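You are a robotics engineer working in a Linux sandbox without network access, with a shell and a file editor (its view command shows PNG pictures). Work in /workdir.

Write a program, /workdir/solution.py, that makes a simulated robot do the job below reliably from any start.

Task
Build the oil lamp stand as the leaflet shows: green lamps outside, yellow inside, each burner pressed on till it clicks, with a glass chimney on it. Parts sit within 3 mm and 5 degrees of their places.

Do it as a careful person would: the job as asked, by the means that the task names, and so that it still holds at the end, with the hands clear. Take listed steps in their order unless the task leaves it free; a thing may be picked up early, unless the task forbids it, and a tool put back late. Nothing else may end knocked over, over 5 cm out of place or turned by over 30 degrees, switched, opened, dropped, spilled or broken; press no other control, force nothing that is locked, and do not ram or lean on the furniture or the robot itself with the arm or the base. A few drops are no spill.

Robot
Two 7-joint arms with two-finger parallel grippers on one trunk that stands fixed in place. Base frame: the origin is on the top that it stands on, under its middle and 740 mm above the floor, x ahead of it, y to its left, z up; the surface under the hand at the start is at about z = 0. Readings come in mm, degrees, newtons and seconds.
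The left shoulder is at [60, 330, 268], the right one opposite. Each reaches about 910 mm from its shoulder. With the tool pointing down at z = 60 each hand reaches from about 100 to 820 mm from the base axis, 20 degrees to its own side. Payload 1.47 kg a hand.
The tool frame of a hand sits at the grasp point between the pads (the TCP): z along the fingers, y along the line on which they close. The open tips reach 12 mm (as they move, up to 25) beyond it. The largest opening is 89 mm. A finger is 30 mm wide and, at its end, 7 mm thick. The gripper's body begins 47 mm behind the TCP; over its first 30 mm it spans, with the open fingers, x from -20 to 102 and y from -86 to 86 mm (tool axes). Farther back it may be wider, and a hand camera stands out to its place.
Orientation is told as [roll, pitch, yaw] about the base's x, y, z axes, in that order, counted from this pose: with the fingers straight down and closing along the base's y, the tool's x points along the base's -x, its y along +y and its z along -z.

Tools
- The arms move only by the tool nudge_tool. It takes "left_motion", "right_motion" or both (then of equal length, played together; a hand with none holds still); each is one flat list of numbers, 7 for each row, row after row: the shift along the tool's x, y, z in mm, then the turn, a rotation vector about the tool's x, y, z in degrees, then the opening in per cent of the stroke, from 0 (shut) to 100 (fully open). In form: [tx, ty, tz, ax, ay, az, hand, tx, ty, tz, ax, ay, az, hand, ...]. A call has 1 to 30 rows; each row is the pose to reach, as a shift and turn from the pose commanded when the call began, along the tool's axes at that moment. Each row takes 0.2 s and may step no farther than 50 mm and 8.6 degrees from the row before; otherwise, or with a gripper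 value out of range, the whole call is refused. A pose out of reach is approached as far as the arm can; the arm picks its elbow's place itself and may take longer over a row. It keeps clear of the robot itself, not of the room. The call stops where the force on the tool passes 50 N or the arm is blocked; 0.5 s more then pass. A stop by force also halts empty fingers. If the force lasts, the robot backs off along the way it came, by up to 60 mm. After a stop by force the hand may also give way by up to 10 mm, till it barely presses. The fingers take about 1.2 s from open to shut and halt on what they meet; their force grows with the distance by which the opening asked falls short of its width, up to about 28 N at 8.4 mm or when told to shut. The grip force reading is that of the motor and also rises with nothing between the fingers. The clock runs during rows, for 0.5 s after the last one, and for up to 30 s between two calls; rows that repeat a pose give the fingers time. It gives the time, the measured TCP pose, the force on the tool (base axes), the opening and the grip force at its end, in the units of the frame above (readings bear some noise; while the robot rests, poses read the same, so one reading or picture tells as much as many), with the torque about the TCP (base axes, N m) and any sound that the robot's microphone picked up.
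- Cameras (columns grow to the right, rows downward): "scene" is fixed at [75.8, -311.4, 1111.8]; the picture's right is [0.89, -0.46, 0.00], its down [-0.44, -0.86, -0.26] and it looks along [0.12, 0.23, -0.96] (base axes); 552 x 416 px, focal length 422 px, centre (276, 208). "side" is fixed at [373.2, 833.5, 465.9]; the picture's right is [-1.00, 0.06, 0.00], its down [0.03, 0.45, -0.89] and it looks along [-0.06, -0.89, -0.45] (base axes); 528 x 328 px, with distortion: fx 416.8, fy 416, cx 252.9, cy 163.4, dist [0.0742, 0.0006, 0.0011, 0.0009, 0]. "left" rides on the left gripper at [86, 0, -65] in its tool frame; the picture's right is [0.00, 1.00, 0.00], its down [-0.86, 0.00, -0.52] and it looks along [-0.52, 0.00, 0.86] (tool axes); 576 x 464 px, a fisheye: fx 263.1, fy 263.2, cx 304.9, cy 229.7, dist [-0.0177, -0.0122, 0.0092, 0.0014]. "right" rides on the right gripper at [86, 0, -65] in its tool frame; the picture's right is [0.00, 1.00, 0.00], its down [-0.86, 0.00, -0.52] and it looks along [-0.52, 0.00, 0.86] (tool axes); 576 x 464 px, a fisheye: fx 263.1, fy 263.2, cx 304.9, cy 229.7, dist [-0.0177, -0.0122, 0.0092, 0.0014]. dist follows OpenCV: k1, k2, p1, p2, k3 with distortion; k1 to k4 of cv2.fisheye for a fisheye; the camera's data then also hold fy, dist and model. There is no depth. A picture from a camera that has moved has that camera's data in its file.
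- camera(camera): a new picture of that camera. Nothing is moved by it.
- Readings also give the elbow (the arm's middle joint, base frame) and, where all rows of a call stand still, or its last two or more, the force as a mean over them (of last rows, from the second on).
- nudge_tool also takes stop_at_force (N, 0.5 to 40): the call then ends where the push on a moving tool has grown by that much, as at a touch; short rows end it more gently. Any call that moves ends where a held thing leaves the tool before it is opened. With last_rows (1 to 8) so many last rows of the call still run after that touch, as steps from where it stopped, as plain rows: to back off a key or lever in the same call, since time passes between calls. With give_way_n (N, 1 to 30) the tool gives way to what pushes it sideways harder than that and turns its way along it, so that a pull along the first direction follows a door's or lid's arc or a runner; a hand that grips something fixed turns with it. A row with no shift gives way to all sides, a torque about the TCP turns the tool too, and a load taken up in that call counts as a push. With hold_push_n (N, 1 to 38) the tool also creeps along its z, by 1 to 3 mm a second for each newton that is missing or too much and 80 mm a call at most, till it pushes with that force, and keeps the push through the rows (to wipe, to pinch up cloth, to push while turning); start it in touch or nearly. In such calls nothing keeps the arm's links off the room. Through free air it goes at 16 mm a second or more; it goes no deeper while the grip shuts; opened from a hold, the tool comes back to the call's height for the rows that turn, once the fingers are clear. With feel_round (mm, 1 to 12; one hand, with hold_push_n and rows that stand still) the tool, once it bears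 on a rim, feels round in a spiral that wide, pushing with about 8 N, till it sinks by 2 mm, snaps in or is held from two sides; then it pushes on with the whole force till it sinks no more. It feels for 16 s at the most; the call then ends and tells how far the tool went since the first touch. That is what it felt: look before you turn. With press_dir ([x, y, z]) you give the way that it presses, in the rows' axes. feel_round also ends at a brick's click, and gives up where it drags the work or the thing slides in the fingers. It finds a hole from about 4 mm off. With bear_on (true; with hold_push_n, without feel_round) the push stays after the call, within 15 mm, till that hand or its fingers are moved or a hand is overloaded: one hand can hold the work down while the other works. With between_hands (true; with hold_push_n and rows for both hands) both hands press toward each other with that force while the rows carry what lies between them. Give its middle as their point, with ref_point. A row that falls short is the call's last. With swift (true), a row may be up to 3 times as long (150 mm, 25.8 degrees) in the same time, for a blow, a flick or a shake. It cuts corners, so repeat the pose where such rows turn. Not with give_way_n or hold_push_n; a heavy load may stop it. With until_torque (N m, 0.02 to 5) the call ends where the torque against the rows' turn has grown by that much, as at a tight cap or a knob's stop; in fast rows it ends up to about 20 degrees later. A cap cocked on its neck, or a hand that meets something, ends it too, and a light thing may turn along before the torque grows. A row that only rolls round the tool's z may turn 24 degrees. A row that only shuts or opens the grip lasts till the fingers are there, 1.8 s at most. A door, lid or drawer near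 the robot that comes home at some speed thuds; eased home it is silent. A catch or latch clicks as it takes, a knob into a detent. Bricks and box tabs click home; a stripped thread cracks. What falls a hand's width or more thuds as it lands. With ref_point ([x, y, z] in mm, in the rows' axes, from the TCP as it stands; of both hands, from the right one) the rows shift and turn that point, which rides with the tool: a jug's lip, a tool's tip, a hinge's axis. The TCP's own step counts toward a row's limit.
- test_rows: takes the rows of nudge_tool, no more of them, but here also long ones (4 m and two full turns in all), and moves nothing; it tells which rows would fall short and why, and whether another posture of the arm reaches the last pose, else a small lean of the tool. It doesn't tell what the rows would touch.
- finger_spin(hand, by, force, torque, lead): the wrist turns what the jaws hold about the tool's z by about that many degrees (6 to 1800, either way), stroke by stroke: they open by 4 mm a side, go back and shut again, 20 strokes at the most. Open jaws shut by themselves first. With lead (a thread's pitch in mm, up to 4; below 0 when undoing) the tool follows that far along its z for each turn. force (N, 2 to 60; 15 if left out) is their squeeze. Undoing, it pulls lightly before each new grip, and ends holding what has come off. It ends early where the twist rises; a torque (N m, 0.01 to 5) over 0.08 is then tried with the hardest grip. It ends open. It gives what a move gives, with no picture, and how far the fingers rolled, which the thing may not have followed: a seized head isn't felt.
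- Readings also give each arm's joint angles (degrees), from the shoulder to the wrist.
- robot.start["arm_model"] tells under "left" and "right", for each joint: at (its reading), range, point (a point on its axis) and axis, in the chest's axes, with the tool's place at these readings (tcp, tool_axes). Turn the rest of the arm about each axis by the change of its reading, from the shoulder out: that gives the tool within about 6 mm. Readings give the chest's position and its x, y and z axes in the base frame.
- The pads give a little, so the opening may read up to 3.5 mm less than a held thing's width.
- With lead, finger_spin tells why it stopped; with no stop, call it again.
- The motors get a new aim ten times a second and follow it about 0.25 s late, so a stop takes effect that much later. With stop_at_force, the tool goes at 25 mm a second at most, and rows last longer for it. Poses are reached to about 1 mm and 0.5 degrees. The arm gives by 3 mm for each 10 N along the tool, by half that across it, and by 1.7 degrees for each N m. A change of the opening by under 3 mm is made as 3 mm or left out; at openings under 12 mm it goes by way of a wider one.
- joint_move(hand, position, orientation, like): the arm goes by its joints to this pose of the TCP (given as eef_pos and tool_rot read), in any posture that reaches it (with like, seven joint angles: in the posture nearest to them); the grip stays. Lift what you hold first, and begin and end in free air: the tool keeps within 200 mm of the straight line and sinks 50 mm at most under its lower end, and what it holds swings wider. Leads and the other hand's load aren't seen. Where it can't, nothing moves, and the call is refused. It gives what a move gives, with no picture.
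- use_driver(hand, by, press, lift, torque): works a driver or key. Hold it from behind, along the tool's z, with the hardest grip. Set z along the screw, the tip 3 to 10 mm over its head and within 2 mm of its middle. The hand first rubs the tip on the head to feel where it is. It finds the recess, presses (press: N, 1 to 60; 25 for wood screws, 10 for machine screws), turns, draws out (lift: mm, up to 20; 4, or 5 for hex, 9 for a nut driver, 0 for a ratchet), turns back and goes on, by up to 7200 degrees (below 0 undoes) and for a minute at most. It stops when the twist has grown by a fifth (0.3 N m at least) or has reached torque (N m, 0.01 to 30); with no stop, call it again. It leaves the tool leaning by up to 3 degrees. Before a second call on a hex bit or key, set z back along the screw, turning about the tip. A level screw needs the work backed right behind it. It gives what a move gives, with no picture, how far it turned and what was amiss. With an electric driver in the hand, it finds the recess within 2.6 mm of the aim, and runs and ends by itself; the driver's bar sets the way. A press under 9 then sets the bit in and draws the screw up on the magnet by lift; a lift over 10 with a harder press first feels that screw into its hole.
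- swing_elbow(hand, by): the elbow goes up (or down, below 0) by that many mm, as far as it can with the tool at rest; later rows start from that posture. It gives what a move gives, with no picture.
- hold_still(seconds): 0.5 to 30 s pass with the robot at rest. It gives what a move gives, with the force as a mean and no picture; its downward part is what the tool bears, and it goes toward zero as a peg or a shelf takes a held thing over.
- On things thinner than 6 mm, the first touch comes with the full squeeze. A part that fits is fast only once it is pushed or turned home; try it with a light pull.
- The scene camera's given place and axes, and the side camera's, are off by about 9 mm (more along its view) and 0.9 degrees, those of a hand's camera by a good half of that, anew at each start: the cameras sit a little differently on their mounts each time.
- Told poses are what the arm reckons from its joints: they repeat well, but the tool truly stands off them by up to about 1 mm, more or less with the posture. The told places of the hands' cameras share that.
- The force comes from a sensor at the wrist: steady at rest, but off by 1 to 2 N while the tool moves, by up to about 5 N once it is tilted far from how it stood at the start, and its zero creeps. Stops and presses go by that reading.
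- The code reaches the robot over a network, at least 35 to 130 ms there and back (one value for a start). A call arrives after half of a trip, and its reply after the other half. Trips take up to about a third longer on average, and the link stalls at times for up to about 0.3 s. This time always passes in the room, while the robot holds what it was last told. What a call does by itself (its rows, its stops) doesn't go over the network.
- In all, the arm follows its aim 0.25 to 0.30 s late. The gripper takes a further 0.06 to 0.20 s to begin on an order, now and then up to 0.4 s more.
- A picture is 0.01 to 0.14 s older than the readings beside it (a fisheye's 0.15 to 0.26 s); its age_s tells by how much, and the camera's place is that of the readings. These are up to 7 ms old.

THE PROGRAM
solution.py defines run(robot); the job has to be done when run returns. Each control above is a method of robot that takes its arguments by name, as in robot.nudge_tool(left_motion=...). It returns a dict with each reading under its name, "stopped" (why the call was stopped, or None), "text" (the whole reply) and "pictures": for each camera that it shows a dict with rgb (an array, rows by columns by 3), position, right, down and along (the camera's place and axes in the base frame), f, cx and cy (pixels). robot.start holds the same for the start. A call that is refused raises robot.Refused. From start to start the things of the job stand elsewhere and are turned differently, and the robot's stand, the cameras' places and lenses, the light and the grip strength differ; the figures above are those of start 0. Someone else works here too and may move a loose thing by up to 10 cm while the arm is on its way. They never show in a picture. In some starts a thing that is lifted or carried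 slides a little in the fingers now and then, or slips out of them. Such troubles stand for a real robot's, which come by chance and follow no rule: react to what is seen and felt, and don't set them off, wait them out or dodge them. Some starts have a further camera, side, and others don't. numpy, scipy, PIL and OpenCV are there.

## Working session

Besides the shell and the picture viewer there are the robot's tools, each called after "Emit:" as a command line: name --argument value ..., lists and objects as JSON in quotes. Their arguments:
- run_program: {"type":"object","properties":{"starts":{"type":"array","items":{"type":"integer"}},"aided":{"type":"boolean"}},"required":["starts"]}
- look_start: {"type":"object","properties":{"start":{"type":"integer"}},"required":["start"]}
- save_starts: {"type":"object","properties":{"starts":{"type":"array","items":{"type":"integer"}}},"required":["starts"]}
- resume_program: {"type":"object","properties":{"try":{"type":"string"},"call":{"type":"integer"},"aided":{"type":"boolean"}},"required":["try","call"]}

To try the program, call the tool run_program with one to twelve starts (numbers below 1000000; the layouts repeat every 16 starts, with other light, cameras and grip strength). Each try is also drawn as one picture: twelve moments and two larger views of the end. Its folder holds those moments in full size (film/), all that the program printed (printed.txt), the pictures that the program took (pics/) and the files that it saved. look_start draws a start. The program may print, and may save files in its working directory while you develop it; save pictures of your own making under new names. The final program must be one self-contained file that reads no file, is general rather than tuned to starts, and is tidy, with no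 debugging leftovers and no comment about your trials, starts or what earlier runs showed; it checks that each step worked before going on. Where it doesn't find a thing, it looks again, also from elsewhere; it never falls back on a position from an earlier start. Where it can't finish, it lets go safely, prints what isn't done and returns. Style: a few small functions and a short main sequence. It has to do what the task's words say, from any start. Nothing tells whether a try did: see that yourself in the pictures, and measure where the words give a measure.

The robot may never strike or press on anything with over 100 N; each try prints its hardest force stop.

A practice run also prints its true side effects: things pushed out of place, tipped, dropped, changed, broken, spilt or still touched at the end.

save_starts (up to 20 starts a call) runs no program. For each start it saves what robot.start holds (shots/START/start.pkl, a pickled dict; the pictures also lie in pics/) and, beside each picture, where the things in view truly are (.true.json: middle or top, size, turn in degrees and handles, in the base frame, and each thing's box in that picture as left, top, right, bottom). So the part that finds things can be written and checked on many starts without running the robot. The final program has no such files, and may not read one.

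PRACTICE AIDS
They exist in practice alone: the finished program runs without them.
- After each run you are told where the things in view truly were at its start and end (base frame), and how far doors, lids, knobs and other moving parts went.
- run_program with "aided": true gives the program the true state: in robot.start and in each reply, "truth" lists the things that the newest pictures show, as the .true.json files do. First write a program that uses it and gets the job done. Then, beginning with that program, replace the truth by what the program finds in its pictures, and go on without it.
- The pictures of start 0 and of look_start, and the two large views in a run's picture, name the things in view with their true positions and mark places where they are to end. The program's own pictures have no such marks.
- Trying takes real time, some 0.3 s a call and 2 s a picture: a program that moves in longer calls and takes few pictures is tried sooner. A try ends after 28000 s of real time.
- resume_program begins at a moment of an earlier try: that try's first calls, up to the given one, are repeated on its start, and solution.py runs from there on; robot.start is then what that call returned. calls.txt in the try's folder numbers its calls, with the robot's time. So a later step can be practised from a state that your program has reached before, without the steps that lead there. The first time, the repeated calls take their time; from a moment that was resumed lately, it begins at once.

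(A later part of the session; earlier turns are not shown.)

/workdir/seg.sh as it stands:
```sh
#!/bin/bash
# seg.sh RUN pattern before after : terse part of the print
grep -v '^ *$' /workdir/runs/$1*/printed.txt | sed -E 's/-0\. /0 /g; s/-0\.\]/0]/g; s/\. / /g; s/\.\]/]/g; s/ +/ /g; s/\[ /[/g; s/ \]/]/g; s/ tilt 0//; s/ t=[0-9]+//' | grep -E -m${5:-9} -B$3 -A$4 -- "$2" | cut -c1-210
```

```bash
cd /workdir && cat src/d_hand.py src/e_room.py
```

```text
# ---------------------------------------------------------------- the hands

STROKE = 88.8
CAMERA = pose(86.3, 0, -64.7) @ pose(pitch=-31.1) @ pose(yaw=90)


def tip_reach(width):
    """How far the finger tips stand out beyond the TCP; they advance as they shut."""
    return np.sqrt(2989 - (width / 2 - 9.4) ** 2) - 30


def hand_blocks(width):
    """Fingers, knuckles, links and body as point clouds in the tool frame."""
    tip, half = tip_reach(width), width / 2
    finger = [(15, 7, 0, 15), (15, 13, 15, 38), (19, 20, 38, 52), (12, 33, 52, 62), (12, 45, 62, 78)]
    blocks = [block((-x, x), (s * half, s * (half + y)), (tip - a, tip - b))
              for x, y, a, b in finger for s in (1, -1)]
    return blocks + [block((-22, 22), (y, y + 26), (-47, -100), 25) for y in range(-52, 52, 26)]


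def hand_points(width):
    camera = block((70, 110), (-16, 16), (-56, -95), 20)
    wrist = block((-42, 42), (-55, 55), (-90, -260), 60)
    return np.concatenate(hand_blocks(width) + [camera, wrist])


class Hand:
    """One arm. Long moves are planned in polar poses about its shoulder: radius,
    azimuth (outward is positive), height, wrist turn and lean about the closing line."""

    def __init__(self, robot, name):
        self.robot, self.name = robot, name
        self.side = 1 if name == "left" else -1
        self.shoulder = np.array([*robot.start["arm_model"][name]["point"][0][:2], robot.start["chest position"][2]])
        self.mount = np.zeros(6)
        self.opening = STROKE
        self.held, self.grip, self.clicked = None, None, False
        self.read(robot.start)
        self.aim = self.pose

    def read(self, reply):
        def value(key):
            return np.array(reply[f"{self.name}_{key}"], float)
        self.pose = pose(*value("eef_pos"), *value("tool_rot")) @ DOWN
        self.force, self.width, self.joints = value("force"), float(value("width")), value("joint angles")
        self.clicked |= bool(re.search(r"heard:.*(snap|click)", reply["text"]))
        self.stopped, self.fell_short = bool(reply["stopped"]), "out of reach" in reply["text"]

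    def rows(self, poses):
        opening = 100 * min(self.opening / STROKE, 1)
        return {f"{self.name}_motion": [float(v) for p in poses for v in (*difference(self.aim, p), opening)]}

    def play(self, poses, **options):
        """Runs through the poses; tells whether the hand came to their end."""
        for first in range(0, len(poses), 30):
            part = poses[first:first + 30]
            self.read(self.robot.nudge_tool(**self.rows(part), **options))
            if self.stopped or self.fell_short:
                self.aim = self.pose
                return False
            self.aim = part[-1]
        return True

    def line(self, goal, step=30):
        change = difference(self.aim, goal)
        count = int(max(np.linalg.norm(change[:3]) / step, np.linalg.norm(change[3:]) / 7)) + 1
        return [displaced(self.aim, change * (k + 1) / count) for k in range(count)]

    def follow(self, poses):
        """A move through free air."""
        if not self.play(poses + poses[-1:]):
            raise (Trouble if self.stopped else NoWay)(f"the {self.name} hand was held up on its way")
        self.aim = displaced(self.aim, 0.5 * difference(self.aim, self.pose))

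    def glide(self, goal, step=30):
        self.follow(self.line(goal, step))

    def swing(self, polar):
        """Goes by the joints to a polar pose, with the elbow up."""
        radius, azimuth, _, turn, lean = polar
        goal = self.place_of(polar)
        like = [-azimuth, (radius - 480) / 5, 0, 205 - radius / 4.8, 0, 80, turn - 180]
        try:
            self.read(self.robot.joint_move(
                hand=self.name, position=goal[:3, 3].tolist(), orientation=[0, float(lean), float(heading(goal))],
                like=[float(angle) for angle in like]))
        except self.robot.Refused:
            return self.follow(self.arc(self.polar(), polar))
        self.aim = self.pose
        if self.stopped:
            raise Trouble(f"the {self.name} hand was held up on its way")

    def jaws(self, opening):
        self.opening = opening
        self.play([self.aim])

    def reaches(self, poses):
        return "fall short" not in self.robot.test_rows(**self.rows(poses))["text"]

    def wrist(self, tool):
        """Where the forearm meets the wrist, with the tool at this pose."""
        axis = tool[:3, 2]
        top = tool[:3, 3] - 247 * axis
        inward = (self.shoulder - top) * (1, 1, 0)
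        return top + 76 * unit(inward - (inward @ axis) * axis)

    def spans(self, tool):
        """Whether the pose is within reach, not cramped, and clear of the other arm when that is parked."""
        wrist, other = self.wrist(tool) - self.shoulder, pose(*self.shoulder * (1, -1, 1))
        return (np.hypot(*wrist[:2]) > 98 and np.linalg.norm(wrist) < 640 and wrist[2] > -150
                and apart(tool, other) > 215 and apart(tool, other @ pose(115, -200 * self.side)) > 300)

    def place_of(self, polar):
        radius, azimuth, z, turn, lean = polar
        a = np.radians(azimuth)
        x, y = self.shoulder[:2] + radius * np.array([np.cos(a), self.side * np.sin(a)])
        return pose(x, y, z, 0, lean, self.side * (azimuth + turn)) @ DOWN

    def polar_of(self, tool, near=170):
        x, y = tool[:2, 3] - self.shoulder[:2]
        azimuth = np.degrees(np.arctan2(self.side * y, x))
        turn = near + wrap(self.side * heading(tool) - azimuth - near)
        lean = np.degrees(np.arcsin(tool[2, 0]))
        return np.array([np.hypot(x, y), azimuth, tool[2, 3], turn, lean])

    def polar(self):
        return self.polar_of(self.aim, near=self.joints[6] + 180)

    def arc(self, a, b):
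        """The poses on the way between two polar poses."""
        d = b - a
        length = np.linalg.norm([d[0], d[2], np.radians(d[1]) * max(a[0], b[0])])
        count = int(max(length / 35, np.hypot(d[1] + d[3], d[4]) / 7.5)) + 1
        return [self.place_of(a + d * (k + 1) / count) for k in range(count)]

    def look(self):
        self.read(self.robot.hold_still(seconds=0.5))
        return View(self.robot.camera(camera=self.name)["pictures"][self.name], self)


# ---------------------------------------------------------------- the room

def of_kind(things, kind):
    """The things of a kind, standing or fallen, from left to right."""
    return sorted((thing for thing in things if thing.kind.name == kind.name), key=lambda thing: -thing.pose[1, 3])


class Room:
    """What is known of the table: the leaflet, the loose parts and the stand as built so far."""

    def __init__(self, hands, leaflet):
        self.hands, self.leaflet = hands, leaflet
        self.fixed = [Solid(pose(*hand.shoulder[:2]), 0, 0, *size) for hand in hands for size in ((68, 330), (78, 60))]
        self.fixed += [Solid(pose(), 0, 0, 45, 110), Solid(pose(-10), 75, 25, 0, 120), Solid(pose(-70), 40, 0, 25, 700)]
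        self.loose, self.built, self.clutter = [], [], []
        self.stock = {"post": 2, "rail": 1, "tank": 4, "burner": 4, "lamp": 0, "chimney": 4}
        self.unclicked = None

    def lying(self, kind):
        return of_kind(self.loose, kind)

    def placed(self, kind):
        return of_kind(self.built, kind)

    def missing(self, kind):
        return self.stock[kind.name] > len(self.lying(kind) + self.placed(kind))

    def empty_slots(self, kind):
        """The places on the stand that can take a part of this kind now, from left to right."""
        if kind is POST:
            slots = [Slot(kind, (peg,), pose()) for peg in self.placed(PEG)]
        elif kind is RAIL:
            slots = [Slot(kind, posts, pose(z=62)) for posts in itertools.combinations(self.placed(POST), 2)]
        elif kind is CHIMNEY:
            slots = [Slot(kind, (lamp,), pose(z=62.2)) for lamp in self.placed(LAMP)]
        else:
            slots = [Slot(kind, (rail,), pose(x, 0, 2), "green" if abs(x) > 80 else "yellow")
                     for rail in self.placed(RAIL) for x in sorted(HOLES, key=lambda x: -x * rail.pose[1, 0])]
        return [slot for slot in slots
                if all(thing.supports != slot.supports or apart(thing.pose, slot.pose()) > 20 for thing in self.built)]

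    def free_slots(self, kind):
        """Roomy places on the bare table, first those that both hands reach."""
        grid = table_grid(0, 10)
        gap = self.clearance(grid)
        rating = np.minimum(gap, 100) - 0.1 * np.linalg.norm(grid - (250, 0, 0), axis=2)
        peaks = (rating == ndimage.maximum_filter(rating, 9)) & (gap > 50) & (grid[..., 0] > 160)
        return [Slot(kind, (), pose(*spot)) for spot in grid[peaks][np.argsort(-rating[peaks])][:5]]

    def solids(self, but=()):
        return self.fixed + self.clutter + [thing.solid() for thing in self.loose + self.built if thing not in but]

    def clearance(self, points, but=()):
        """The distance of each point from the nearest thing on the table, or from the wall."""
        u, v, z = np.moveaxis(moved(inv(self.leaflet), points), -1, 0)
        gap = np.minimum(200 - u, np.maximum.reduce([0.5 * z - 0.866 * u, abs(v) - 215, z - 265]))
        for solid in self.solids(but):
            gap = np.minimum(gap, np.maximum(aside(solid, points), z - solid.top))
        return gap


def aside(solid, points):
    """The horizontal distance of points from a solid."""
    x, y, _ = np.moveaxis(abs(moved(inv(solid.pose), points)), -1, 0)
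    return np.hypot(np.maximum(x - solid.half_x, 0), np.maximum(y - solid.half_y, 0)) - solid.radius


def room_for(hand, room, poses, opening=None, load=None, but=()):
    """The clearance of the hand, its wrist and its load at each of the poses."""
    points = hand_points(hand.width if opening is None else opening)
    if load is not None:
        points = np.concatenate([points, load])
    wrists = np.array([hand.wrist(p) for p in poses])
    return np.minimum(room.clearance(np.array([moved(p, points) for p in poses]), but).min(1),
                      room.clearance(wrists - (0, 0, 60), but))


def route(hand, room, goal):
    """The polar stops of a clear way to the goal: up, round and down again."""
    start = hand.polar()
    load = moved(hand.grip, np.concatenate(hand.held.blocks())) if hand.held else None
    ways = []
    for wrist, rise, widest in itertools.product((None, (90, 0)), (0, 70, 140, -70), (700, 560, 400, 260, 200)):
        height = min(max(start[2], goal[2]) + rise, 400)
        up, over = (np.array([min(max(q[0], 230), widest), q[1], height, *(wrist or q[3:])]) for q in (start, goal))
        stops = [start, up, over, goal]
        if hand.spans(hand.place_of(up)) and hand.spans(hand.place_of(over)):
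            gaps = room_for(hand, room, [p for a, b in zip(stops, stops[1:]) for p in hand.arc(a, b)], load=load)
            if gaps.min() >= min(25, gaps[0] - 1, gaps[-1] - 1):
                return stops
            ways.append((gaps.min(), stops))
    gap, stops = max(ways, key=lambda way: way[0], default=(0, None))
    if gap < 8:
        raise NoWay(f"no clear way for the {hand.name} hand")
    return stops


def travel(hand, room, goal):
    start, up, over, goal = route(hand, room, np.array(goal, float))
    if np.linalg.norm(up - start) > 3:
        hand.follow(hand.arc(start, up))
    legs = int(abs(over[1] - up[1]) / 55) + 1
    for k in range(legs):
        hand.swing(up + (over - up) * (k + 1) / legs)
    if np.linalg.norm(goal - over) > 3:
        hand.follow(hand.arc(over, goal))


def park(hand, room):
    """Draws the hand back beside its shoulder, out of the other hand's way."""
    spots = [np.array([230, azimuth, 340, 90, 0]) for azimuth in (60, 90, 30)]
    spot = max(spots, key=lambda q: min(room_for(hand, room, [hand.place_of(q)])[0], 50))
    if np.linalg.norm(hand.polar() - spot) > 15:
        travel(hand, room, spot)
```

```bash
cd /workdir && cat src/f_survey.py
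```

```text
# ---------------------------------------------------------------- finding things

def plan_views(views, measure, grid):
    """What each view shows of a measure at the grid's points; NaN where it doesn't see them."""
    spots = (view.spot(grid) for view in views)
    return np.array([np.where(seen, sample(measure(view), uv), np.nan) for view, (uv, seen) in zip(views, spots)])


def vote(views, test, grid):
    """The share of the views in which each grid point passes a test on its colour."""
    votes = plan_views(views, lambda view: test(*tint(view)).astype(np.float32), grid)
    return (np.nansum(votes, 0) / (np.isfinite(votes).sum(0) + 0.3)).astype(np.float32)


def tint(view):
    """How much redder than green, and how much greener than blue, each pixel is than the table."""
    uv, seen = view.spot(table_grid(0, 20)[15:36, 15:78])
    logs = np.log(view.smooth + 5)
    table = sample(logs, uv)[seen]
    red, green, blue = np.moveaxis(logs - (np.median(table, 0) if len(table) > 50 else 0), -1, 0)
    return red - green, green - blue


def green(redder, _):
    return redder < -0.3


def vivid(redder, greener):
    return green(redder, greener) | (greener > 0.25)


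def match(image, grid, pattern, angles):
    """Where and how turned pattern(x, y), a map of +1, 0 and -1, fits a plan view best."""
    step = grid[1, 0, 0] - grid[0, 0, 0]
    span = np.arange(-(420 // step), 420 // step + 1) * step
    x, y = np.meshgrid(span, span, indexing="ij")
    found = []
    for angle in angles:
        c, s = np.cos(np.radians(angle)), np.sin(np.radians(angle))
        kernel = pattern(c * x + s * y, c * y - s * x).astype(np.float32)
        kernel = kernel / np.where(kernel > 0, (kernel > 0).sum(), (kernel < 0).sum()).astype(np.float32)
        score = cv2.filter2D(image, -1, kernel, borderType=cv2.BORDER_CONSTANT)
        at = np.unravel_index(score.argmax(), score.shape)
        found.append((score[at], pose(*grid[at][:2], yaw=angle)))
    return max(found, key=lambda f: f[0])[1]


def find_leaflet(views):
    """The middle of the leaflet's lower edge, with x toward the wall behind it."""
    def brightness(view):
        grey = cv2.morphologyEx(view.rgb.mean(2), cv2.MORPH_CLOSE, np.ones((13, 13)))
        uv, seen = view.spot(grid[40:90, 60:165])
        return grey / np.percentile(sample(grey, uv)[seen], 40)

    def pattern(x, y):
        sheet = (0 < x) & (x < 50) & (abs(y) < 215)
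        return 1 * sheet - ((-50 < x) & (x < 0) & (abs(y) < 400)) - ((0 < x) & (x < 90) & (abs(abs(y) - 325) < 90))

    grid = table_grid(0, 8)
    white = np.nan_to_num(np.clip(np.fmin.reduce(plan_views(views, brightness, grid)) * 5 - 6.5, -0.5, 0.5))
    return match(cv2.morphologyEx(white, cv2.MORPH_CLOSE, np.ones((7, 7))), grid, pattern, range(-80, 81, 2))


def refine_leaflet(views, room):
    sheet = Thing(LEAFLET, room.leaflet)
    for slide in (16, 4):
        fit([sheet], views, (30, 30, 0, 0, 0, 5), slide)
    print('  leaflet', difference(room.leaflet, sheet.pose).round(), round(likeness(sheet, views), 2), end='')  #dbg
    if likeness(sheet, views) > LEAFLET.faintest:
        room.leaflet = sheet.pose


def find_board(kind, views, test):
    def pattern(x, y):
        beyond = np.maximum(abs(x) - kind.length / 2, abs(y) - kind.width / 2)
        return 1 * (beyond < 0) - ((0 < beyond) & (beyond < 30))

    grid = table_grid(kind.height * 0.7, 4)
    return Thing(kind, match(vote(views, test, grid), grid, pattern, range(0, 180, 2)))


def plan_edges(views, grid):
    """The edges at the grid's height on which the views agree; near views count most."""
    field, weight = 0, 0.3
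    for view in views:
        near = np.float32(400 ** 2 / np.sum((grid - view.told[:3, 3]) ** 2, -1))
        uv, seen = view.spot(grid)
        seen = cv2.erode(np.float32(seen), None) * near ** 2
        field, weight = field + edge_field(sample(view.smooth, uv), 15 * view.noise) * seen[..., None], weight + seen
    return field / weight[..., None]


def outline_guesses(kind, views, room):
    """Parts at the places on the free table where the views show this kind's rim or, if it lies, its outline."""
    radius, height = kind.rim
    edges = kind.outline(np.array([0.1, 0, 900])) if kind.tilt else ring(0, height, radius, 200)
    grid, yaws = table_grid(height, 2), range(0, 360, 10 if kind.tilt else 360)
    field, scores = plan_edges(views, grid), []
    for turn in (pose(yaw=yaw) for yaw in yaws):
        kernel = np.zeros((65, 65, 2), np.float32)
        cells = np.round(moved(turn, edges[:, :3])[:, :2].T / 2).astype(int) + 32
        np.add.at(kernel, tuple(cells), doubled(moved(turn, edges[:, 3:])[:, :2]) / len(edges))
        kernel = cv2.GaussianBlur(kernel, None, 0.6)
        scores.append(sum(cv2.filter2D(field[..., k], -1, kernel[..., k]) * (1, -1)[k] for k in (0, 1)))
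    scores = np.array(scores) * (room.clearance(grid * (1, 1, 0)) > 10)
    peaks = np.argwhere((scores == ndimage.maximum_filter(scores, (7, 11, 11), mode="wrap")) & (scores > 0.05))
    peaks = sorted(peaks, key=lambda peak: -scores[tuple(peak)])[:8 if kind.tilt else 24]
    return [Thing(kind, pose(*grid[i, j, :2], yaw=yaws[k])) for k, i, j in peaks]


def colour_guesses(kind, views, room):
    """Fallen parts at the coloured spots on the free table, turned in the ways that look best."""
    grid, things = table_grid(22, 2), []
    spots = (vote(views, vivid, grid) > 0.7) & (room.clearance(grid * (1, 1, 0)) > 3)
    depth = cv2.GaussianBlur(2 * ndimage.distance_transform_edt(spots), None, 2)
    for x, y, _ in grid[(depth == ndimage.maximum_filter(depth, 15)) & (depth > 7)]:
        near = sorted(views, key=lambda view: apart(view.told, pose(x, y)))[:6]
        options = [Thing(kind, pose(x, y, yaw=yaw)) for yaw in range(0, 360, 20)]
        things += sorted(options, key=lambda thing: -likeness(thing, near, 7))[:2]
    return things


def guesses(kind, views, room):
    stout = kind.tilt and kind.upright not in (POST, CHIMNEY)
    things = (colour_guesses if stout else outline_guesses)(kind, views, room)
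    for thing in things * bool(kind.tilt):
        fit([thing], views, ON_TABLE, 7 if stout else 3)
    return things


def find_small_parts(views, room, kinds):
    """Adds the parts of these kinds that are missing, the most convincing first; in doubt a part stands."""
    things = [thing for kind in kinds if room.missing(kind) for thing in guesses(kind, views, room)]
    for thing in things:
        thing.score = likeness(thing, views, 1) - 0.05 * bool(thing.kind.tilt)
    for thing in sorted(things, key=lambda thing: -thing.score):
        kind, body = thing.kind, moved(thing.pose, block((-12, 12), (-12, 12), (10, 36), 9))[None]
        if (thing.score > kind.faintest and room.missing(kind) and room.clearance(thing.pose[:3, 3] + (0, 0, 5)) > 12
                and (vote(views, vivid, body).mean() < 0.4) == (kind.name == "chimney")):
            fit([thing], views, ON_TABLE, 1)
            if kind.name in ("tank", "lamp"):
                thing.colour = "green" if vote(views, green, body).mean() > 0.15 else "yellow"
            room.loose.append(thing)
            print(kind.name[:2] + (thing.colour or ' ')[0] + str(kind.tilt or ''), *thing.pose[:2, 3].round().astype(int), '%.2f' % thing.score, end=', ')  #dbg


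def find_clutter(views, room):
    """Brightly coloured things that are none of the parts."""
    grid = table_grid(30, 4)
    spots = (vote(views, vivid, grid) > 0.5) & (room.clearance(grid * (1, 1, 0)) > 15)
    labels, count = ndimage.label(ndimage.binary_opening(spots, iterations=2))
    for label in range(1, count + 1):
        centre, radius = cv2.minEnclosingCircle(np.float32(grid[labels == label][:, :2]))
        if 15 < radius < 90:
            room.clutter.append(Solid(pose(*centre), 0, 0, radius + 10, 120))
            print('cl', np.round(centre), round(radius), end='')  #dbg


def tour(hand, room, skew):
    """Pictures of this hand's side of the table, from a wide and a narrow ring; skew shifts the points of view."""
    spots = [(340, 60, 290, 90, 0)] + [(520, azimuth, 290, 90, 0) for azimuth in (45, 15, -15, -45)]
    spots += [(330, -60, 290, 90, 0), (230, -80, 290, 250, 0)] + [(340, azimuth, 290, 250, 0) for azimuth in (-65, -35, 0, 35, 70)]
    views = []
    for spot in np.add(spots, (0, 12 * skew, -25 * abs(skew), 25 * skew, 0)):
        while spot[0] > 240 and room_for(hand, room, [hand.place_of(spot)])[0] < 30:
            spot[0] -= 40
        if room_for(hand, room, [hand.place_of(spot)])[0] >= 30:
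            with suppress(NoWay):
                travel(hand, room, spot)
                views.append(hand.look())
    park(hand, room)
    return views


def find_stand(views, room):
    """Finds the foot; what is built on it goes where the foot has gone."""
    foot = find_board(FOOT, views, lambda redder, greener: (redder > 0.3) & (greener > 0.1))
    fit([foot], views, ON_TABLE, 8)
    print('  foot', foot.pose[:2, 3].round(1), round(heading(foot.pose), 1), round(likeness(foot, views), 2), TRUE(foot))  #dbg
    if likeness(foot, views) < FOOT.faintest / (1 + bool(room.built)):
        raise Trouble("the foot is not to be seen")
    before = heading(room.built[0].pose) if room.built else 90
    foot.pose = pose(*foot.pose[:2, 3], yaw=before + wrap(heading(foot.pose) - before, 180))
    if not room.built:
        room.built = [foot] + [Thing(PEG, foot.pose @ pose(x, 0, FOOT_TOP)) for x in PEGS]
    elif np.linalg.norm(difference(room.built[0].pose, foot.pose) * (1, 1, 0, 0, 0, 3)) > 6:
        shift = foot.pose @ inv(room.built[0].pose)
        for thing in room.built:
            thing.pose = shift @ thing.pose


def check_stand(views, room):
    """Strikes off the parts that are no longer seen on the stand, from the top down, and adds those that are."""
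    for thing in room.built[:2:-1]:
        if not any(thing in other.supports for other in room.built):
            print('+%s %.2f' % (thing.kind.name[:2], likeness(thing, views, 2)), end=' ')  #dbg
            if likeness(thing, views, 2) < 0.9 * thing.kind.faintest:
                room.built.remove(thing)
    for kind in (POST, RAIL, LAMP, TANK, CHIMNEY):
        for slot in room.empty_slots(kind):
            thing = Thing(kind, slot.pose(), slot.colour, slot.supports)
            print('-%s %.2f' % (thing.kind.name[:2], likeness(thing, views, 2)), end=' ')  #dbg
            if room.missing(kind) and likeness(thing, views, 2) > 1.3 * kind.faintest:
                room.built.append(thing)
    print()  #dbg


def calibrate(hand, room, views):
    """Refines the camera's mount with low views round a part, as near as those in which it will work."""
    things = [thing for thing in room.loose if thing.kind is not CHIMNEY]
    best = pose(*hand.shoulder) @ pose(350, -100 * hand.side)
    views = [view for view in views if view.hand is hand]
    for thing in sorted(things, key=lambda thing: apart(thing.pose, best)):
        radius, azimuth = hand.polar_of(thing.pose)[:2]
        spots = [(radius, azimuth, 135, turn, 0) for turn in (30, 120, 210, 300)]
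        poses = [hand.place_of(spot) for spot in spots]
        if radius > 230 and hand.spans(poses[0]) and room_for(hand, room, poses).min() > 25:
            for spot in spots:
                with suppress(NoWay):
                    travel(hand, room, spot)
                    views.append(hand.look())
            break
    fit(things, views, ON_TABLE, 2, [hand])
    print('  mount', hand.mount.round(2), CALL())  #dbg
    park(hand, room)


def find_rail(views, room):
    """The first time, the rail also serves to calibrate the hands' cameras."""
    rail = find_board(RAIL, views, lambda redder, greener: (greener > 0.3) & (0 < redder) & (redder < 0.35))
    for slide in (12, 4):
        fit([rail], views, ON_TABLE, slide, () if room.built else room.hands)
    print('  rail', rail.pose[:2, 3].round(1), round(heading(rail.pose), 1), round(likeness(rail, views), 2), TRUE(rail), [h.mount.round(2) for h in room.hands])  #dbg
    if likeness(rail, views) > RAIL.faintest:
        room.loose.append(rail)


def survey(room, skew):
    """Looks over the whole table and finds anew whatever no longer looks as it did."""
    for hand in room.hands:
        park(hand, room)
    views = [view for hand in room.hands for view in tour(hand, room, skew)]
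    first = not room.built
    room.loose = [thing for thing in room.loose if likeness(thing, views, 1) > 0.9 * thing.score]
    print('  kept', len(room.loose), end='')  #dbg
    room.clutter = []
    if room.missing(RAIL):
        find_rail(views, room)
    refine_leaflet(views, room)
    find_stand(views, room)
    check_stand(views, room)
    find_small_parts(views, room, UPRIGHT if first else UPRIGHT + FALLEN)
    find_clutter(views, room)
    print(CALL())  #dbg
    if first and not any(map(room.missing, UPRIGHT)):
        room.fixed += room.clutter
    for hand in room.hands * first:
        calibrate(hand, room, views)
```

```bash
cd /workdir && cat src/g_build.py
```

```text
# ---------------------------------------------------------------- planning a move

# lean, end_lean: of the hand when it takes a part and when it sets it down; twist: its heading on a fallen part;
# back: how far leaning fingers stay short of the part's middle, where there is no room beyond it.
Grip = namedtuple("Grip", "lean end_lean twist back", defaults=[0, 0])
LEANS, STEEPEST = (0, 15, -15, 30, -28), 63


def grips(kind, to_seat):
    """The ways to hold a part, in groups, the better ones first. A fallen part is turned
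    upright as far as the hand can lean; failing that, it is just laid where there is more room."""
    if kind.tilt:
        twists = [twist for twist in range(0, 360, 30) if width_for(kind, Grip(0, 0, twist)) < 70]
        righting = [[Grip(lean, min(lean + kind.tilt, STEEPEST))] for lean in (-28, -15, 0)]
        return righting + [[Grip(lean, lean, twist, 7 * (abs(lean) > 20)) for twist in twists] for lean in (*LEANS, 45)]
    groups = [[Grip(lean, lean) for lean in leans] for leans in (LEANS[:3], LEANS[3:4 if kind is RAIL else 5])]
    return groups if to_seat else groups + [[Grip(lean, lean, back=7) for lean in (-28, 30, 45)]]


def width_for(kind, grip):
    return np.hypot(kind.width * np.cos(np.radians(grip.twist)), kind.length * np.sin(np.radians(grip.twist)))


def grip_pose(kind, place, yaw, lean, back=0):
    """The tool's pose when it holds a part at this place."""
    height = kind.tips + 15 * abs(np.sin(np.radians(lean))) + 10 * np.cos(np.radians(lean))
    pads = pose(*place[:3, 3], yaw=yaw) @ pose(back * np.sign(lean), 0, height, pitch=lean)
    return pads @ DOWN @ pose(z=10 - tip_reach(kind.width))


def way_down(hand, kind, tool):
    """From the pose that looks at a place straight down to it."""
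    return [raised(tool, height) for height in (110, 70, 30, 0)]


def way_to_seat(hand, kind, tool):
    """From the pose that looks past the held part at its seat down to the seat."""
    polar = hand.polar_of(tool)
    if kind is RAIL:
        lookout = polar + (0, 0, 150, 90 if polar[3] < 170 else -90, 0)
        return [hand.place_of(lookout), *hand.arc(lookout, polar + (0, 0, 150, 0, 0))[2::3], raised(tool, 60), tool]
    above = raised(tool, kind.height + 25)
    return [pose(*-40 * unit(tool[:2, 0])) @ above, above, raised(tool, 30), tool]


def rated_ways(hand, room, ways, opening, but):
    """The (cost, poses) of the ways that are clear and within reach, the roomiest and easiest first."""
    found = []
    for poses in ways:
        radius, _, _, turn, _ = hand.polar_of(poses[-1])
        if 5 < turn < 335 and all(map(hand.spans, poses)):
            gap = room_for(hand, room, poses, opening, but=but).min()
            if gap > 3:
                cramp = 320 - radius - np.hypot(*(hand.wrist(poses[-1]) - hand.shoulder)[:2])
                strain = abs(turn - 110) / 200 + radius / 500 + max(radius - 620, 0) / 12 + max(cramp, 0) / 10
                found.append((60 / min(gap, 30) + strain, poses))
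    return sorted(found, key=lambda rated: rated[0])


def headings(kind, place):
    return heading(place) + np.arange(0, 360, 360 if kind.tilt else 180 if kind.length else 15)


def takes(hand, room, thing, grip):
    kind = thing.kind
    tools = [grip_pose(kind, thing.pose, yaw + grip.twist, grip.lean, grip.back) for yaw in headings(kind, thing.pose)]
    ways = [way_down(hand, kind, tool) for tool in tools]
    return rated_ways(hand, room, ways, width_for(kind, grip) + 20, [thing, *thing.supports])


def puts(hand, room, thing, slot, grip):
    kind, place, way = slot.kind, slot.pose(), way_to_seat if slot.supports else way_down
    ways = [way(hand, kind, grip_pose(kind, place, yaw, grip.end_lean)) for yaw in headings(kind, place)]
    return rated_ways(hand, room, ways, width_for(thing.kind, grip) + 10, [thing, *slot.supports])


def plans(room, thing, slots):
    """The (hand, grip, slot) with which the thing can be both taken and put down, the easiest first."""
    for group, slot in itertools.product(grips(thing.kind, any(slot.supports for slot in slots)), slots):
        found = []
        for grip, hand in itertools.product(group, room.hands):
            take = takes(hand, room, thing, grip)
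            put = take and puts(hand, room, thing, slot, grip)
            if put:
                found.append((abs(grip.lean) / 3 + take[0][0] + put[0][0], (hand, grip, slot)))
        yield from (plan for _, plan in sorted(found, key=lambda rated: rated[0]))


# ---------------------------------------------------------------- taking and putting

def locate(thing, view):
    """Moves the thing to where a near view shows it; it must be about where it is expected."""
    seen = Thing(thing.kind, thing.pose)
    fit([seen], [view], *((ON_STAND, 8) if thing.pose[2, 3] > 1 else (ON_TABLE, 24)))
    print('    see', thing.kind.name, difference(thing.pose, seen.pose)[[0, 1, 5]].round(1), round(likeness(seen, [view]), 2), TRUE(seen), CALL())  #dbg
    if likeness(seen, [view]) < 0.8 * thing.kind.faintest:
        raise Trouble(f"the {thing.kind.name} is not where it was")
    thing.pose = seen.pose


def arrive(hand, room, ways):
    """Travels to the start of the first way that the arm can go through; gives the tool's heading at its end."""
    for other in room.hands:
        if other is not hand and ways:
            park(other, room)
    for _, poses in ways[:6]:
        with suppress(NoWay):
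            travel(hand, room, hand.polar_of(poses[0]))
            if hand.reaches(poses):
                return heading(poses[-1])
    raise NoWay(f"the {hand.name} hand can't get there")


def grasp(hand, tool, width):
    """Goes straight down round a part and shuts the fingers."""
    hand.jaws(width + 20)
    hand.glide(raised(tool, 70))
    if not hand.play(hand.line(tool, 10) + [tool], stop_at_force=8):
        raise (Trouble if hand.stopped else NoWay)(f"the {hand.name} hand doesn't get down to a part")
    hand.jaws(0)
    print('    grip', hand.width, hand.force, CALL())  #dbg


def let_go(hand, rise):
    hand.jaws(hand.width + 10)
    hand.held = None
    hand.glide(raised(hand.aim, rise), 20)


def feel_ends(hand, chimney, tool):
    """A lying chimney looks the same from both ends; the fingers tell its bottom, which is 4 mm wider."""
    grasp(hand, pose(*31 * chimney.pose[:3, 0]) @ tool, chimney.kind.width)
    narrow = hand.width < 32.7
    let_go(hand, 70)
    if narrow:
        chimney.pose = chimney.pose @ pose(-11, yaw=180)
        raise NoWay("the chimney lies the other way round")


def take(hand, room, thing, grip):
    kind, width = thing.kind, width_for(thing.kind, grip)
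    hand.opening = width + 20
    yaw = arrive(hand, room, takes(hand, room, thing, grip))
    hand.jaws(width + 20)
    locate(thing, hand.look())
    if kind.length:
        yaw += wrap(heading(thing.pose) + grip.twist - yaw, 180)
    tool = grip_pose(kind, thing.pose, yaw, grip.lean, grip.back)
    if kind.upright is CHIMNEY and grip.end_lean > grip.lean:
        feel_ends(hand, thing, tool)
    grasp(hand, tool, width)
    if abs(hand.width - width) > (width - 15 if kind.tilt else 4):
        raise Trouble(f"the {kind.name} is not in the {hand.name} hand")
    (room.built if thing.supports else room.loose).remove(thing)
    hand.held, hand.grip, hand.clicked = thing, inv(hand.pose) @ pose(*thing.pose[:3, 3], yaw=heading(hand.pose)), False
    hand.grip[1, 3] = 0
    if thing.supports:
        hand.glide(raised(hand.pose, kind.depth + 4), 2)
    hand.glide(raised(tool, 110), 20)


def note_slide(hand, view):
    """Corrects the grip where a picture shows that the held part has slid down in the fingers."""
    kind, place = hand.held.kind, view.tool @ hand.grip
    score, slide = max((likeness(Thing(kind, raised(place, -by)), [view], 1), by) for by in np.arange(-2, 20, 0.5))
    print('    slid', slide, round(score, 2), TRUE(Thing(kind, raised(place, -slide))), CALL())  #dbg
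    if score > kind.faintest and slide > 2:
        hand.grip = inv(view.tool) @ raised(place, 1 - slide)


def aim_at(hand, room, slot, yaw):
    """Looks past the held part at what is to bear it; gives the part's pose on its seat."""
    view = hand.look()
    note_slide(hand, view)
    view.hide(view.tool @ hand.grip, hand.held.blocks(), 6)
    for other in room.built:
        if other.supports == slot.supports:
            view.hide(other.pose, other.blocks())
    for support in slot.supports:
        locate(support, view)
    place = slot.pose()
    if slot.kind.length:
        yaw += wrap(heading(place) - yaw, 180)
    return pose(*place[:3, 3], yaw=yaw)


def press(hand, limit, done):
    """Pushes down in small steps till done() or up to a force, and eases off again.
    The springy arm would tip what it presses on, so each step also steers against side force and drift."""
    start, rest, steer = hand.pose, hand.force, np.zeros(3)
    slant = 0.4 * unit((hand.shoulder - start[:3, 3]) * (1, 1, 0))
    for _ in range(40):
        force, drift = hand.force - rest, (hand.pose - start)[:3, 3]
        if done() or force[2] > limit:
            break
        if force[2] > 1:
            steer += (0.2 * force - 0.4 * drift) * (1, 1, 0)
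        spring = max(hand.pose[2, 3] - hand.aim[2, 3], 0)
        spring += min(1 + 0.3 * spring, 2.5)
        if not hand.play([pose(*steer + spring * slant + (0, 0, drift[2] - spring)) @ start] * 2):
            break
    print('    press', drift.round(1), force.round(1), hand.width, hand.clicked, CALL())  #dbg
    hand.play(hand.line(hand.pose, 3))


def lower(hand, place):
    """Lowers the held part onto its seat; tells whether it got there."""
    def seated(slack=2.3):
        return (hand.pose @ hand.grip)[2, 3] < place[2, 3] + slack

    tool, depth = place @ inv(hand.grip), hand.held.kind.depth
    hand.glide(raised(tool, depth + 5), 15)
    hand.play(hand.line(tool, 1.5), stop_at_force=3)
    print('    touch', difference(tool, hand.pose).round(1), hand.force, CALL())  #dbg
    if not seated():
        note_slide(hand, hand.look())
    if not seated():
        press(hand, 6, seated)
    return seated(min(0.45 * depth, 6))


def centre(hand, room, place):
    """The play of the joints adds up, so the seated part is eased toward its place as counted from the foot."""
    a, b = (peg.pose[:2, 3] for peg in room.placed(PEG))
    off = min(((a + b) / 2 + (b - a) * x / np.ptp(PEGS) - place[:2, 3] for x in (*PEGS, *HOLES, 0)), key=np.linalg.norm)
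    distance = np.linalg.norm(off)
    print('    centre', off.round(1))  #dbg
    if 0.4 < distance < 4.5:
        hand.play([pose(*unit(off) * min(distance, 1 if hand.held.kind is CHIMNEY else 2.5)) @ hand.aim] * 3)


def join(hand, room, tank):
    """Presses the held burner on till it clicks, unless it slides in the fingers; gives the lamp."""
    lamp, low = Thing(LAMP, tank.pose, tank.colour), hand.pose[2, 3] - 6
    room.loose[room.loose.index(tank)] = lamp
    for name, change in (("tank", -1), ("burner", -1), ("lamp", 1)):
        room.stock[name] += change
    press(hand, 38, lambda: hand.clicked or hand.pose[2, 3] < low)
    room.unclicked = None if hand.clicked else lamp
    return lamp


def put(hand, room, slot, grip):
    """Sets the held part on its seat and looks whether it sits there."""
    kind = slot.kind
    place = aim_at(hand, room, slot, arrive(hand, room, puts(hand, room, hand.held, slot, grip)))
    tool = place @ inv(hand.grip)
    hand.glide(raised(tool, hand.aim[2, 3] - tool[2, 3]))
    if not any(lower(hand, place @ pose(*shift)) for shift in ((0, 0), (1.8, 0), (-1.8, 0), (0, 1.8), (0, -1.8))):
        raise Trouble(f"the {kind.name} doesn't go onto its seat")
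    if kind is BURNER:
        thing = join(hand, room, *slot.supports)
    else:
        centre(hand, room, place)
        thing = Thing(kind, place, slot.colour, slot.supports)
        room.built.append(thing)
    let_go(hand, kind.height + 45)
    locate(thing, hand.look())


def set_down(hand, room, slot, grip):
    """Lowers the held part onto the bare table till it touches. If it doesn't stand then, it has to be found anew."""
    thing = hand.held
    arrive(hand, room, puts(hand, room, thing, slot, grip))
    hand.glide(raised(hand.aim, -75), 15)
    hand.play(hand.line(raised(hand.aim, -60), 2), stop_at_force=3)
    x, y, _ = moved(hand.pose, (0, 0, tip_reach(hand.width) - 10))
    print('    down', hand.pose[:3, 3].round(1), hand.force, CALL())  #dbg
    if thing.kind.tilt + grip.lean - grip.end_lean < 30:
        room.loose.append(Thing(slot.kind, pose(x, y, yaw=heading(hand.pose)), thing.colour))
    let_go(hand, 100)


def carry(room, things, slots):
    """Brings the first of the things that can be handled to one of the slots; tells whether there was one."""
    for thing in things:
        for hand, grip, slot in plans(room, thing, slots):
            print(thing.kind.name, thing.kind.tilt or '', thing.pose[:2, 3].round(), '->', slot.pose()[:3, 3].round(), CALL(), 'plans', hand.name[0] + '/'.join(map(str, grip if thing.kind.tilt or grip.back else grip[:1])))  #dbg
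            with suppress(NoWay):
                take(hand, room, thing, grip)
            if hand.held:
                (put if slot.supports else set_down)(hand, room, slot, grip)
                return True
    return False


def fill(room, slot):
    """Brings a fitting part to the slot; one that lies or stands badly is first stood on a free spot."""
    def parts(most_tilt):
        return [thing for thing in room.lying(slot.kind) if thing.colour == slot.colour and thing.kind.tilt <= most_tilt]

    if not (carry(room, parts(0), [slot])
            or carry(room, parts(180), room.free_slots(slot.kind)) and carry(room, parts(0), [slot])):
        raise Trouble(f"no {slot.kind.name} stands ready for its place")


def click(room, lamp):
    """Presses on the burner's rim with both finger tips till it clicks."""
    ways = {hand: takes(hand, room, lamp, Grip(0, 0)) for hand in room.hands}
    hand = min(ways, key=lambda hand: ways[hand][0][0] if ways[hand] else np.inf)
    yaw = arrive(hand, room, ways[hand])
    locate(lamp, hand.look())
    rim = pose(*lamp.pose[:2, 3], LAMP.rim[1], yaw=yaw) @ DOWN @ pose(z=-tip_reach(33))
    hand.glide(raised(rim, 20))
    hand.jaws(33)
    hand.glide(raised(rim, 2), 6)
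    hand.clicked = False
    press(hand, 38, lambda: hand.clicked)
    room.unclicked = None if hand.clicked else lamp
    hand.play(hand.line(raised(hand.aim, 12), 3))
    hand.glide(raised(hand.aim, 60))
    if room.unclicked:
        raise Trouble("a burner doesn't click")


def free_hand(hand, room):
    """Gets the hand out of whatever it was doing; a part that it still holds goes back on the table."""
    hand.jaws(0 if hand.held else min(hand.width + 10, STROKE))
    if hand.width < 4:
        hand.held = None
    hand.play(hand.line(raised(hand.aim, np.clip(260 - hand.aim[2, 3], 0, 100)), 15))
    if hand.held:
        kind, lean = hand.held.kind.upright or hand.held.kind, hand.polar()[4]
        for slot in [Slot(kind, (), hand.held.pose)] if kind is RAIL else room.free_slots(kind):
            with suppress(NoWay):
                return set_down(hand, room, slot, Grip(lean, lean))
        raise Trouble(f"the {hand.name} hand finds no place for the {kind.name}")


# ---------------------------------------------------------------- the job

def fill_all(room, kind):
    for slot in room.empty_slots(kind):
        fill(room, slot)


def fit_burner(room):
    """One move toward the next lamp. The stand is too loose to press on: the click shakes tanks out of the rail.
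    So a tank is lifted out, takes its burner backed by the table, and goes back."""
    lamps, tanks = room.lying(LAMP), room.lying(TANK)
    if lamps and room.unclicked:
        click(room, min(lamps, key=lambda lamp: apart(lamp.pose, room.unclicked.pose)))
    elif slots := [slot for slot in room.empty_slots(LAMP) for lamp in lamps if slot.colour == lamp.colour]:
        fill(room, slots[0])
    elif tanks and not tanks[0].kind.tilt:
        fill(room, Slot(BURNER, (tanks[0],), pose(z=52.4)))
    elif not carry(room, tanks or room.placed(TANK), room.free_slots(TANK)):
        raise Trouble("no tank is at hand for a burner")


def build(room):
    """Does what is still to be done, in the leaflet's order."""
    fill_all(room, POST)
    fill_all(room, RAIL)
    if not room.stock["lamp"]:
        fill_all(room, TANK)
    while len(room.placed(LAMP)) < 4:
        fit_burner(room)
    fill_all(room, CHIMNEY)


def not_done(room):
    wanted = (POST, 2), (RAIL, 1), (LAMP, 4), (CHIMNEY, 4)
    return [f"{count - len(room.placed(kind))} of {count} {kind.name}s" for kind, count in wanted
            if len(room.placed(kind)) < count]


def run(robot):
    hands = [Hand(robot, name) for name in ("left", "right")]
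    pictures = robot.start["pictures"]
    room = Room(hands, find_leaflet([View(pictures["scene"])] + [View(pictures[hand.name], hand) for hand in hands]))
    for attempt in range(12):
        try:
            for hand in hands * bool(attempt):
                free_hand(hand, room)
            survey(room, skew=(0, 0, 1, -1)[attempt % 4])
            if not not_done(room):
                return print("The stand is built.")
            build(room)
        except Trouble as trouble:
            print(f"Looking again: {trouble}.")
    for hand in hands:
        with suppress(Trouble):
            free_hand(hand, room)
            park(hand, room)
    print("Not in place:", ", ".join(not_done(room)) or "nothing, but the last look is lacking")
```

```bash
cd /workdir && cat dbg_log.py t44.py; ls runs | tail -12; ./seg.sh 062_start101 "foot|Looking|kept|^\+" 0 0 200 | cut -c1-260 | head -80
```

```text
import pickle as _pickle, traceback as _tb
np.set_printoptions(suppress=True,linewidth=200)
_N={'stand foot':'foot','bamboo rail':'rail','bamboo post':'post','lamp tank':'tank','wick burner':'burner','lamp chimney':'chimney'}
class _Rec:
    def __init__(s, robot): s._r=robot; s.start=robot.start; s.Refused=robot.Refused; s.log=[('start',{},robot.start)]; s.n=0; s.last=dict(robot.start)
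    def __getattr__(s, k):
        f=getattr(s._r,k)
        def g(**kw):
            try: rep=f(**kw)
            except s.Refused as e: print('   REFUSED',k,str(e)[:200]); raise
            s.n+=1; s.log.append((k,kw,rep)); s.last.update(rep)
            if k=='test_rows':
                if 'fall short' in rep['text']: print('   [%d]'%s.n,rep['text'][:200])
            else:
                extra=[l[:160] for l in rep['text'].split('\n') if not l.startswith(('left_','right_','chest','clock','left j','right j','stops so far','taken','head pan')) and 'as much as was asked' not in l]
                if extra: print('   [%d]'%s.n,k,extra)
            return rep
        return g
def CALL(): return '[%d t=%.0f]'%(REC.n,REC.last['clock'])
def TRUE(thing):
    T=REC.last.get('truth') or []
    if isinstance(T,dict): T=T.get('things',[])
    c=moved(thing.pose,(0,0,29.5 if thing.kind is FOOT else thing.kind.height/2))
    T=[t for t in T if _N.get(t['name'])==thing.kind.name]
    if not T: return ''
    t=min(T,key=lambda t:np.linalg.norm(c-t['centre'])); return 'err%s tilt %s'%((c-t['centre']).round(1),t.get('tilt'))
_run=run
def run(robot):
    global REC
    REC=r=_Rec(robot)
    try: _run(r)
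    except Exception: print(_tb.format_exc()[-700:])
    finally:
        _pickle.dump(r.log,open('log.pkl','wb'))
        for _ in range(30): print(' '*90)
from off import *
def late_views(run,lo,hi):
    L=pickle.load(open(glob.glob(f'runs/{run}*/log.pkl')[0],'rb')); r=Rb(); r.start=L[0][2]
    H={n:Hand(r,n) for n in('left','right')}; V=[]
    P=open(glob.glob(f'runs/{run}*/printed.txt')[0]).read()
    for h,m in zip(H.values(),re.findall(r'mount \[([^\]]*)\]',P)): h.mount=np.array(m.split(),float)
    for i,l in enumerate(L[:hi]):
        if 'left_eef_pos' in l[2]:
            for h in H.values(): h.read(l[2])
        if i>=lo and l[0]=='camera' and l[1]['camera'] in H:
            n=l[1]['camera']; v=View(l[2]['pictures'][n],H[n]); v.i=i; V.append(v)
    return L[0],list(H.values()),V
if __name__=='__main__':
    L0,H,V=late_views('059_start88',730,814)
    K=FALLEN[5]; t=Thing(K,pose(2,238,yaw=30)); ims=[]
    print(likeness(t,V,3)); fit([t],V,ON_TABLE,4); print(t.pose[:2,3],heading(t.pose),likeness(t,V,1))
    for v in V:
        s=Sighting(t,v,1); print(v.i,v.hand.name[0],round(s.share,2),round(float(s.score),2),round(np.linalg.norm((v.told-t.pose)[:3,3])),end=' | ')
        if s.share>.3:
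            im=v.picture['rgb'][...,::-1].copy()
            for p in s.uv: cv2.circle(im,tuple(p.round().astype(int)),0,(0,0,255),-1)
            ims.append(cv2.resize(im,None,fx=.6,fy=.6,interpolation=cv2.INTER_AREA))
    ims+=[ims[0]*0]*(-len(ims)%4)
    cv2.imwrite('v/a.png',np.vstack([np.hstack(ims[i:i+4]) for i in range(0,len(ims),4)]))
059_start88
059_start93
059_start95
059_start96
060_start88
061_start88
062_start101
062_start109
062_start112
062_start89
062_start90
062_start91
 kept 0 rail [177.6 -15.6] 79.5 0.95 [array([5.45, 0.42, -1.06, -0.06, -0.03, -0.27]), array([0.94, 4.23, -3.01, 0.11, 0.02, 0.06])]
 leaflet [0 14 0 0 0 0] 0.82 foot [396.3 -56.9] 87.9 0.72 
--
Looking again: the burner is not in the left hand.
 kept 5 leaflet [0 0 0 0 0 0] 0.76 foot [396.2 -64.8] 87.8 0.24 
+ta 0.43 +ta 0.50 +ta 0.59 -la 0.12 -ta 0.13 
--
 kept 0 leaflet [0 2 0 0 0 0] 0.72 foot [396.8 -56.7] 87.8 0.27 
+ch 0.18 +ch 0.15 +ch 0.13 +ch 0.28 +la 0.28 +la 0.21 +la 0.23 -la 0.26 -la 0.22 -la 0.28 -ta 0.23 -ta 0.19 -ta 0.24 
--
Looking again: no tank is at hand for a burner.
 kept 0 leaflet [-1 -2 0 0 0 0] 0.78 foot [397.2 -57.2] 87.9 0.24 
+ch 0.27 -la 0.29 -la 0.24 -la 0.28 -ta 0.25 -ta 0.19 -ta 0.20 
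--
Looking again: no tank is at hand for a burner.
 kept 0 leaflet [1 1 0 0 0 0] 0.76 foot [396.8 -58.2] 87.9 0.21 
+ch 0.34 -la 0.26 -la 0.28 -la 0.27 -ta 0.22 -ta 0.23 -ta 0.27 
--
Looking again: no tank is at hand for a burner.
 kept 0 leaflet [0 0 0 0 0 0] 0.77 foot [396.7 -58.5] 87.8 0.2 
+ch 0.34 -la 0.26 -la 0.27 -la 0.28 -ta 0.23 -ta 0.22 -ta 0.28 
--
Looking again: no tank is at hand for a burner.
 kept 0 leaflet [0 -3 0 0 0 0] 0.68 foot [397 -57.1] 87.8 0.25 
+ch 0.30 -la 0.25 -la 0.22 -la 0.25 -ta 0.23 -ta 0.19 -ta 0.23 
--
Looking again: no tank is at hand for a burner.
 kept 0 leaflet [0 4 0 0 0 0] 0.78 foot [397.1 -57] 87.9 0.24 
+ch 0.27 -la 0.29 -la 0.24 -la 0.26 -ta 0.25 -ta 0.19 -ta 0.21 
--
Looking again: no tank is at hand for a burner.
 kept 0 leaflet [0 -1 0 0 0 0] 0.77 foot [396.6 -58.8] 87.9 0.22 
+ch 0.33 -la 0.26 -la 0.27 -la 0.27 -ta 0.23 -ta 0.23 -ta 0.28 
--
Looking again: no tank is at hand for a burner.
 kept 0 leaflet [0 0 0 0 0 0] 0.77 foot [396.8 -57.4] 87.9 0.21 
+ch 0.35 -la 0.26 -la 0.27 -la 0.27 -ta 0.23 -ta 0.23 -ta 0.27 
--
Looking again: no tank is at hand for a burner.
 kept 0 leaflet [0 1 0 0 0 0] 0.72 foot [397.1 -57.2] 87.8 0.25 
+ch 0.28 -la 0.24 -la 0.21 -la 0.24 -ta 0.23 -ta 0.19 -ta 0.24 
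--
Looking again: no tank is at hand for a burner.
 kept 0 leaflet [0 -1 0 0 0 0] 0.76 foot [397.5 -54] 88.0 0.24 
+ch 0.28 -la 0.28 -la 0.23 -la 0.26 -ta 0.25 -ta 0.19 -ta 0.21 
--
Looking again: no tank is at hand for a burner.
```

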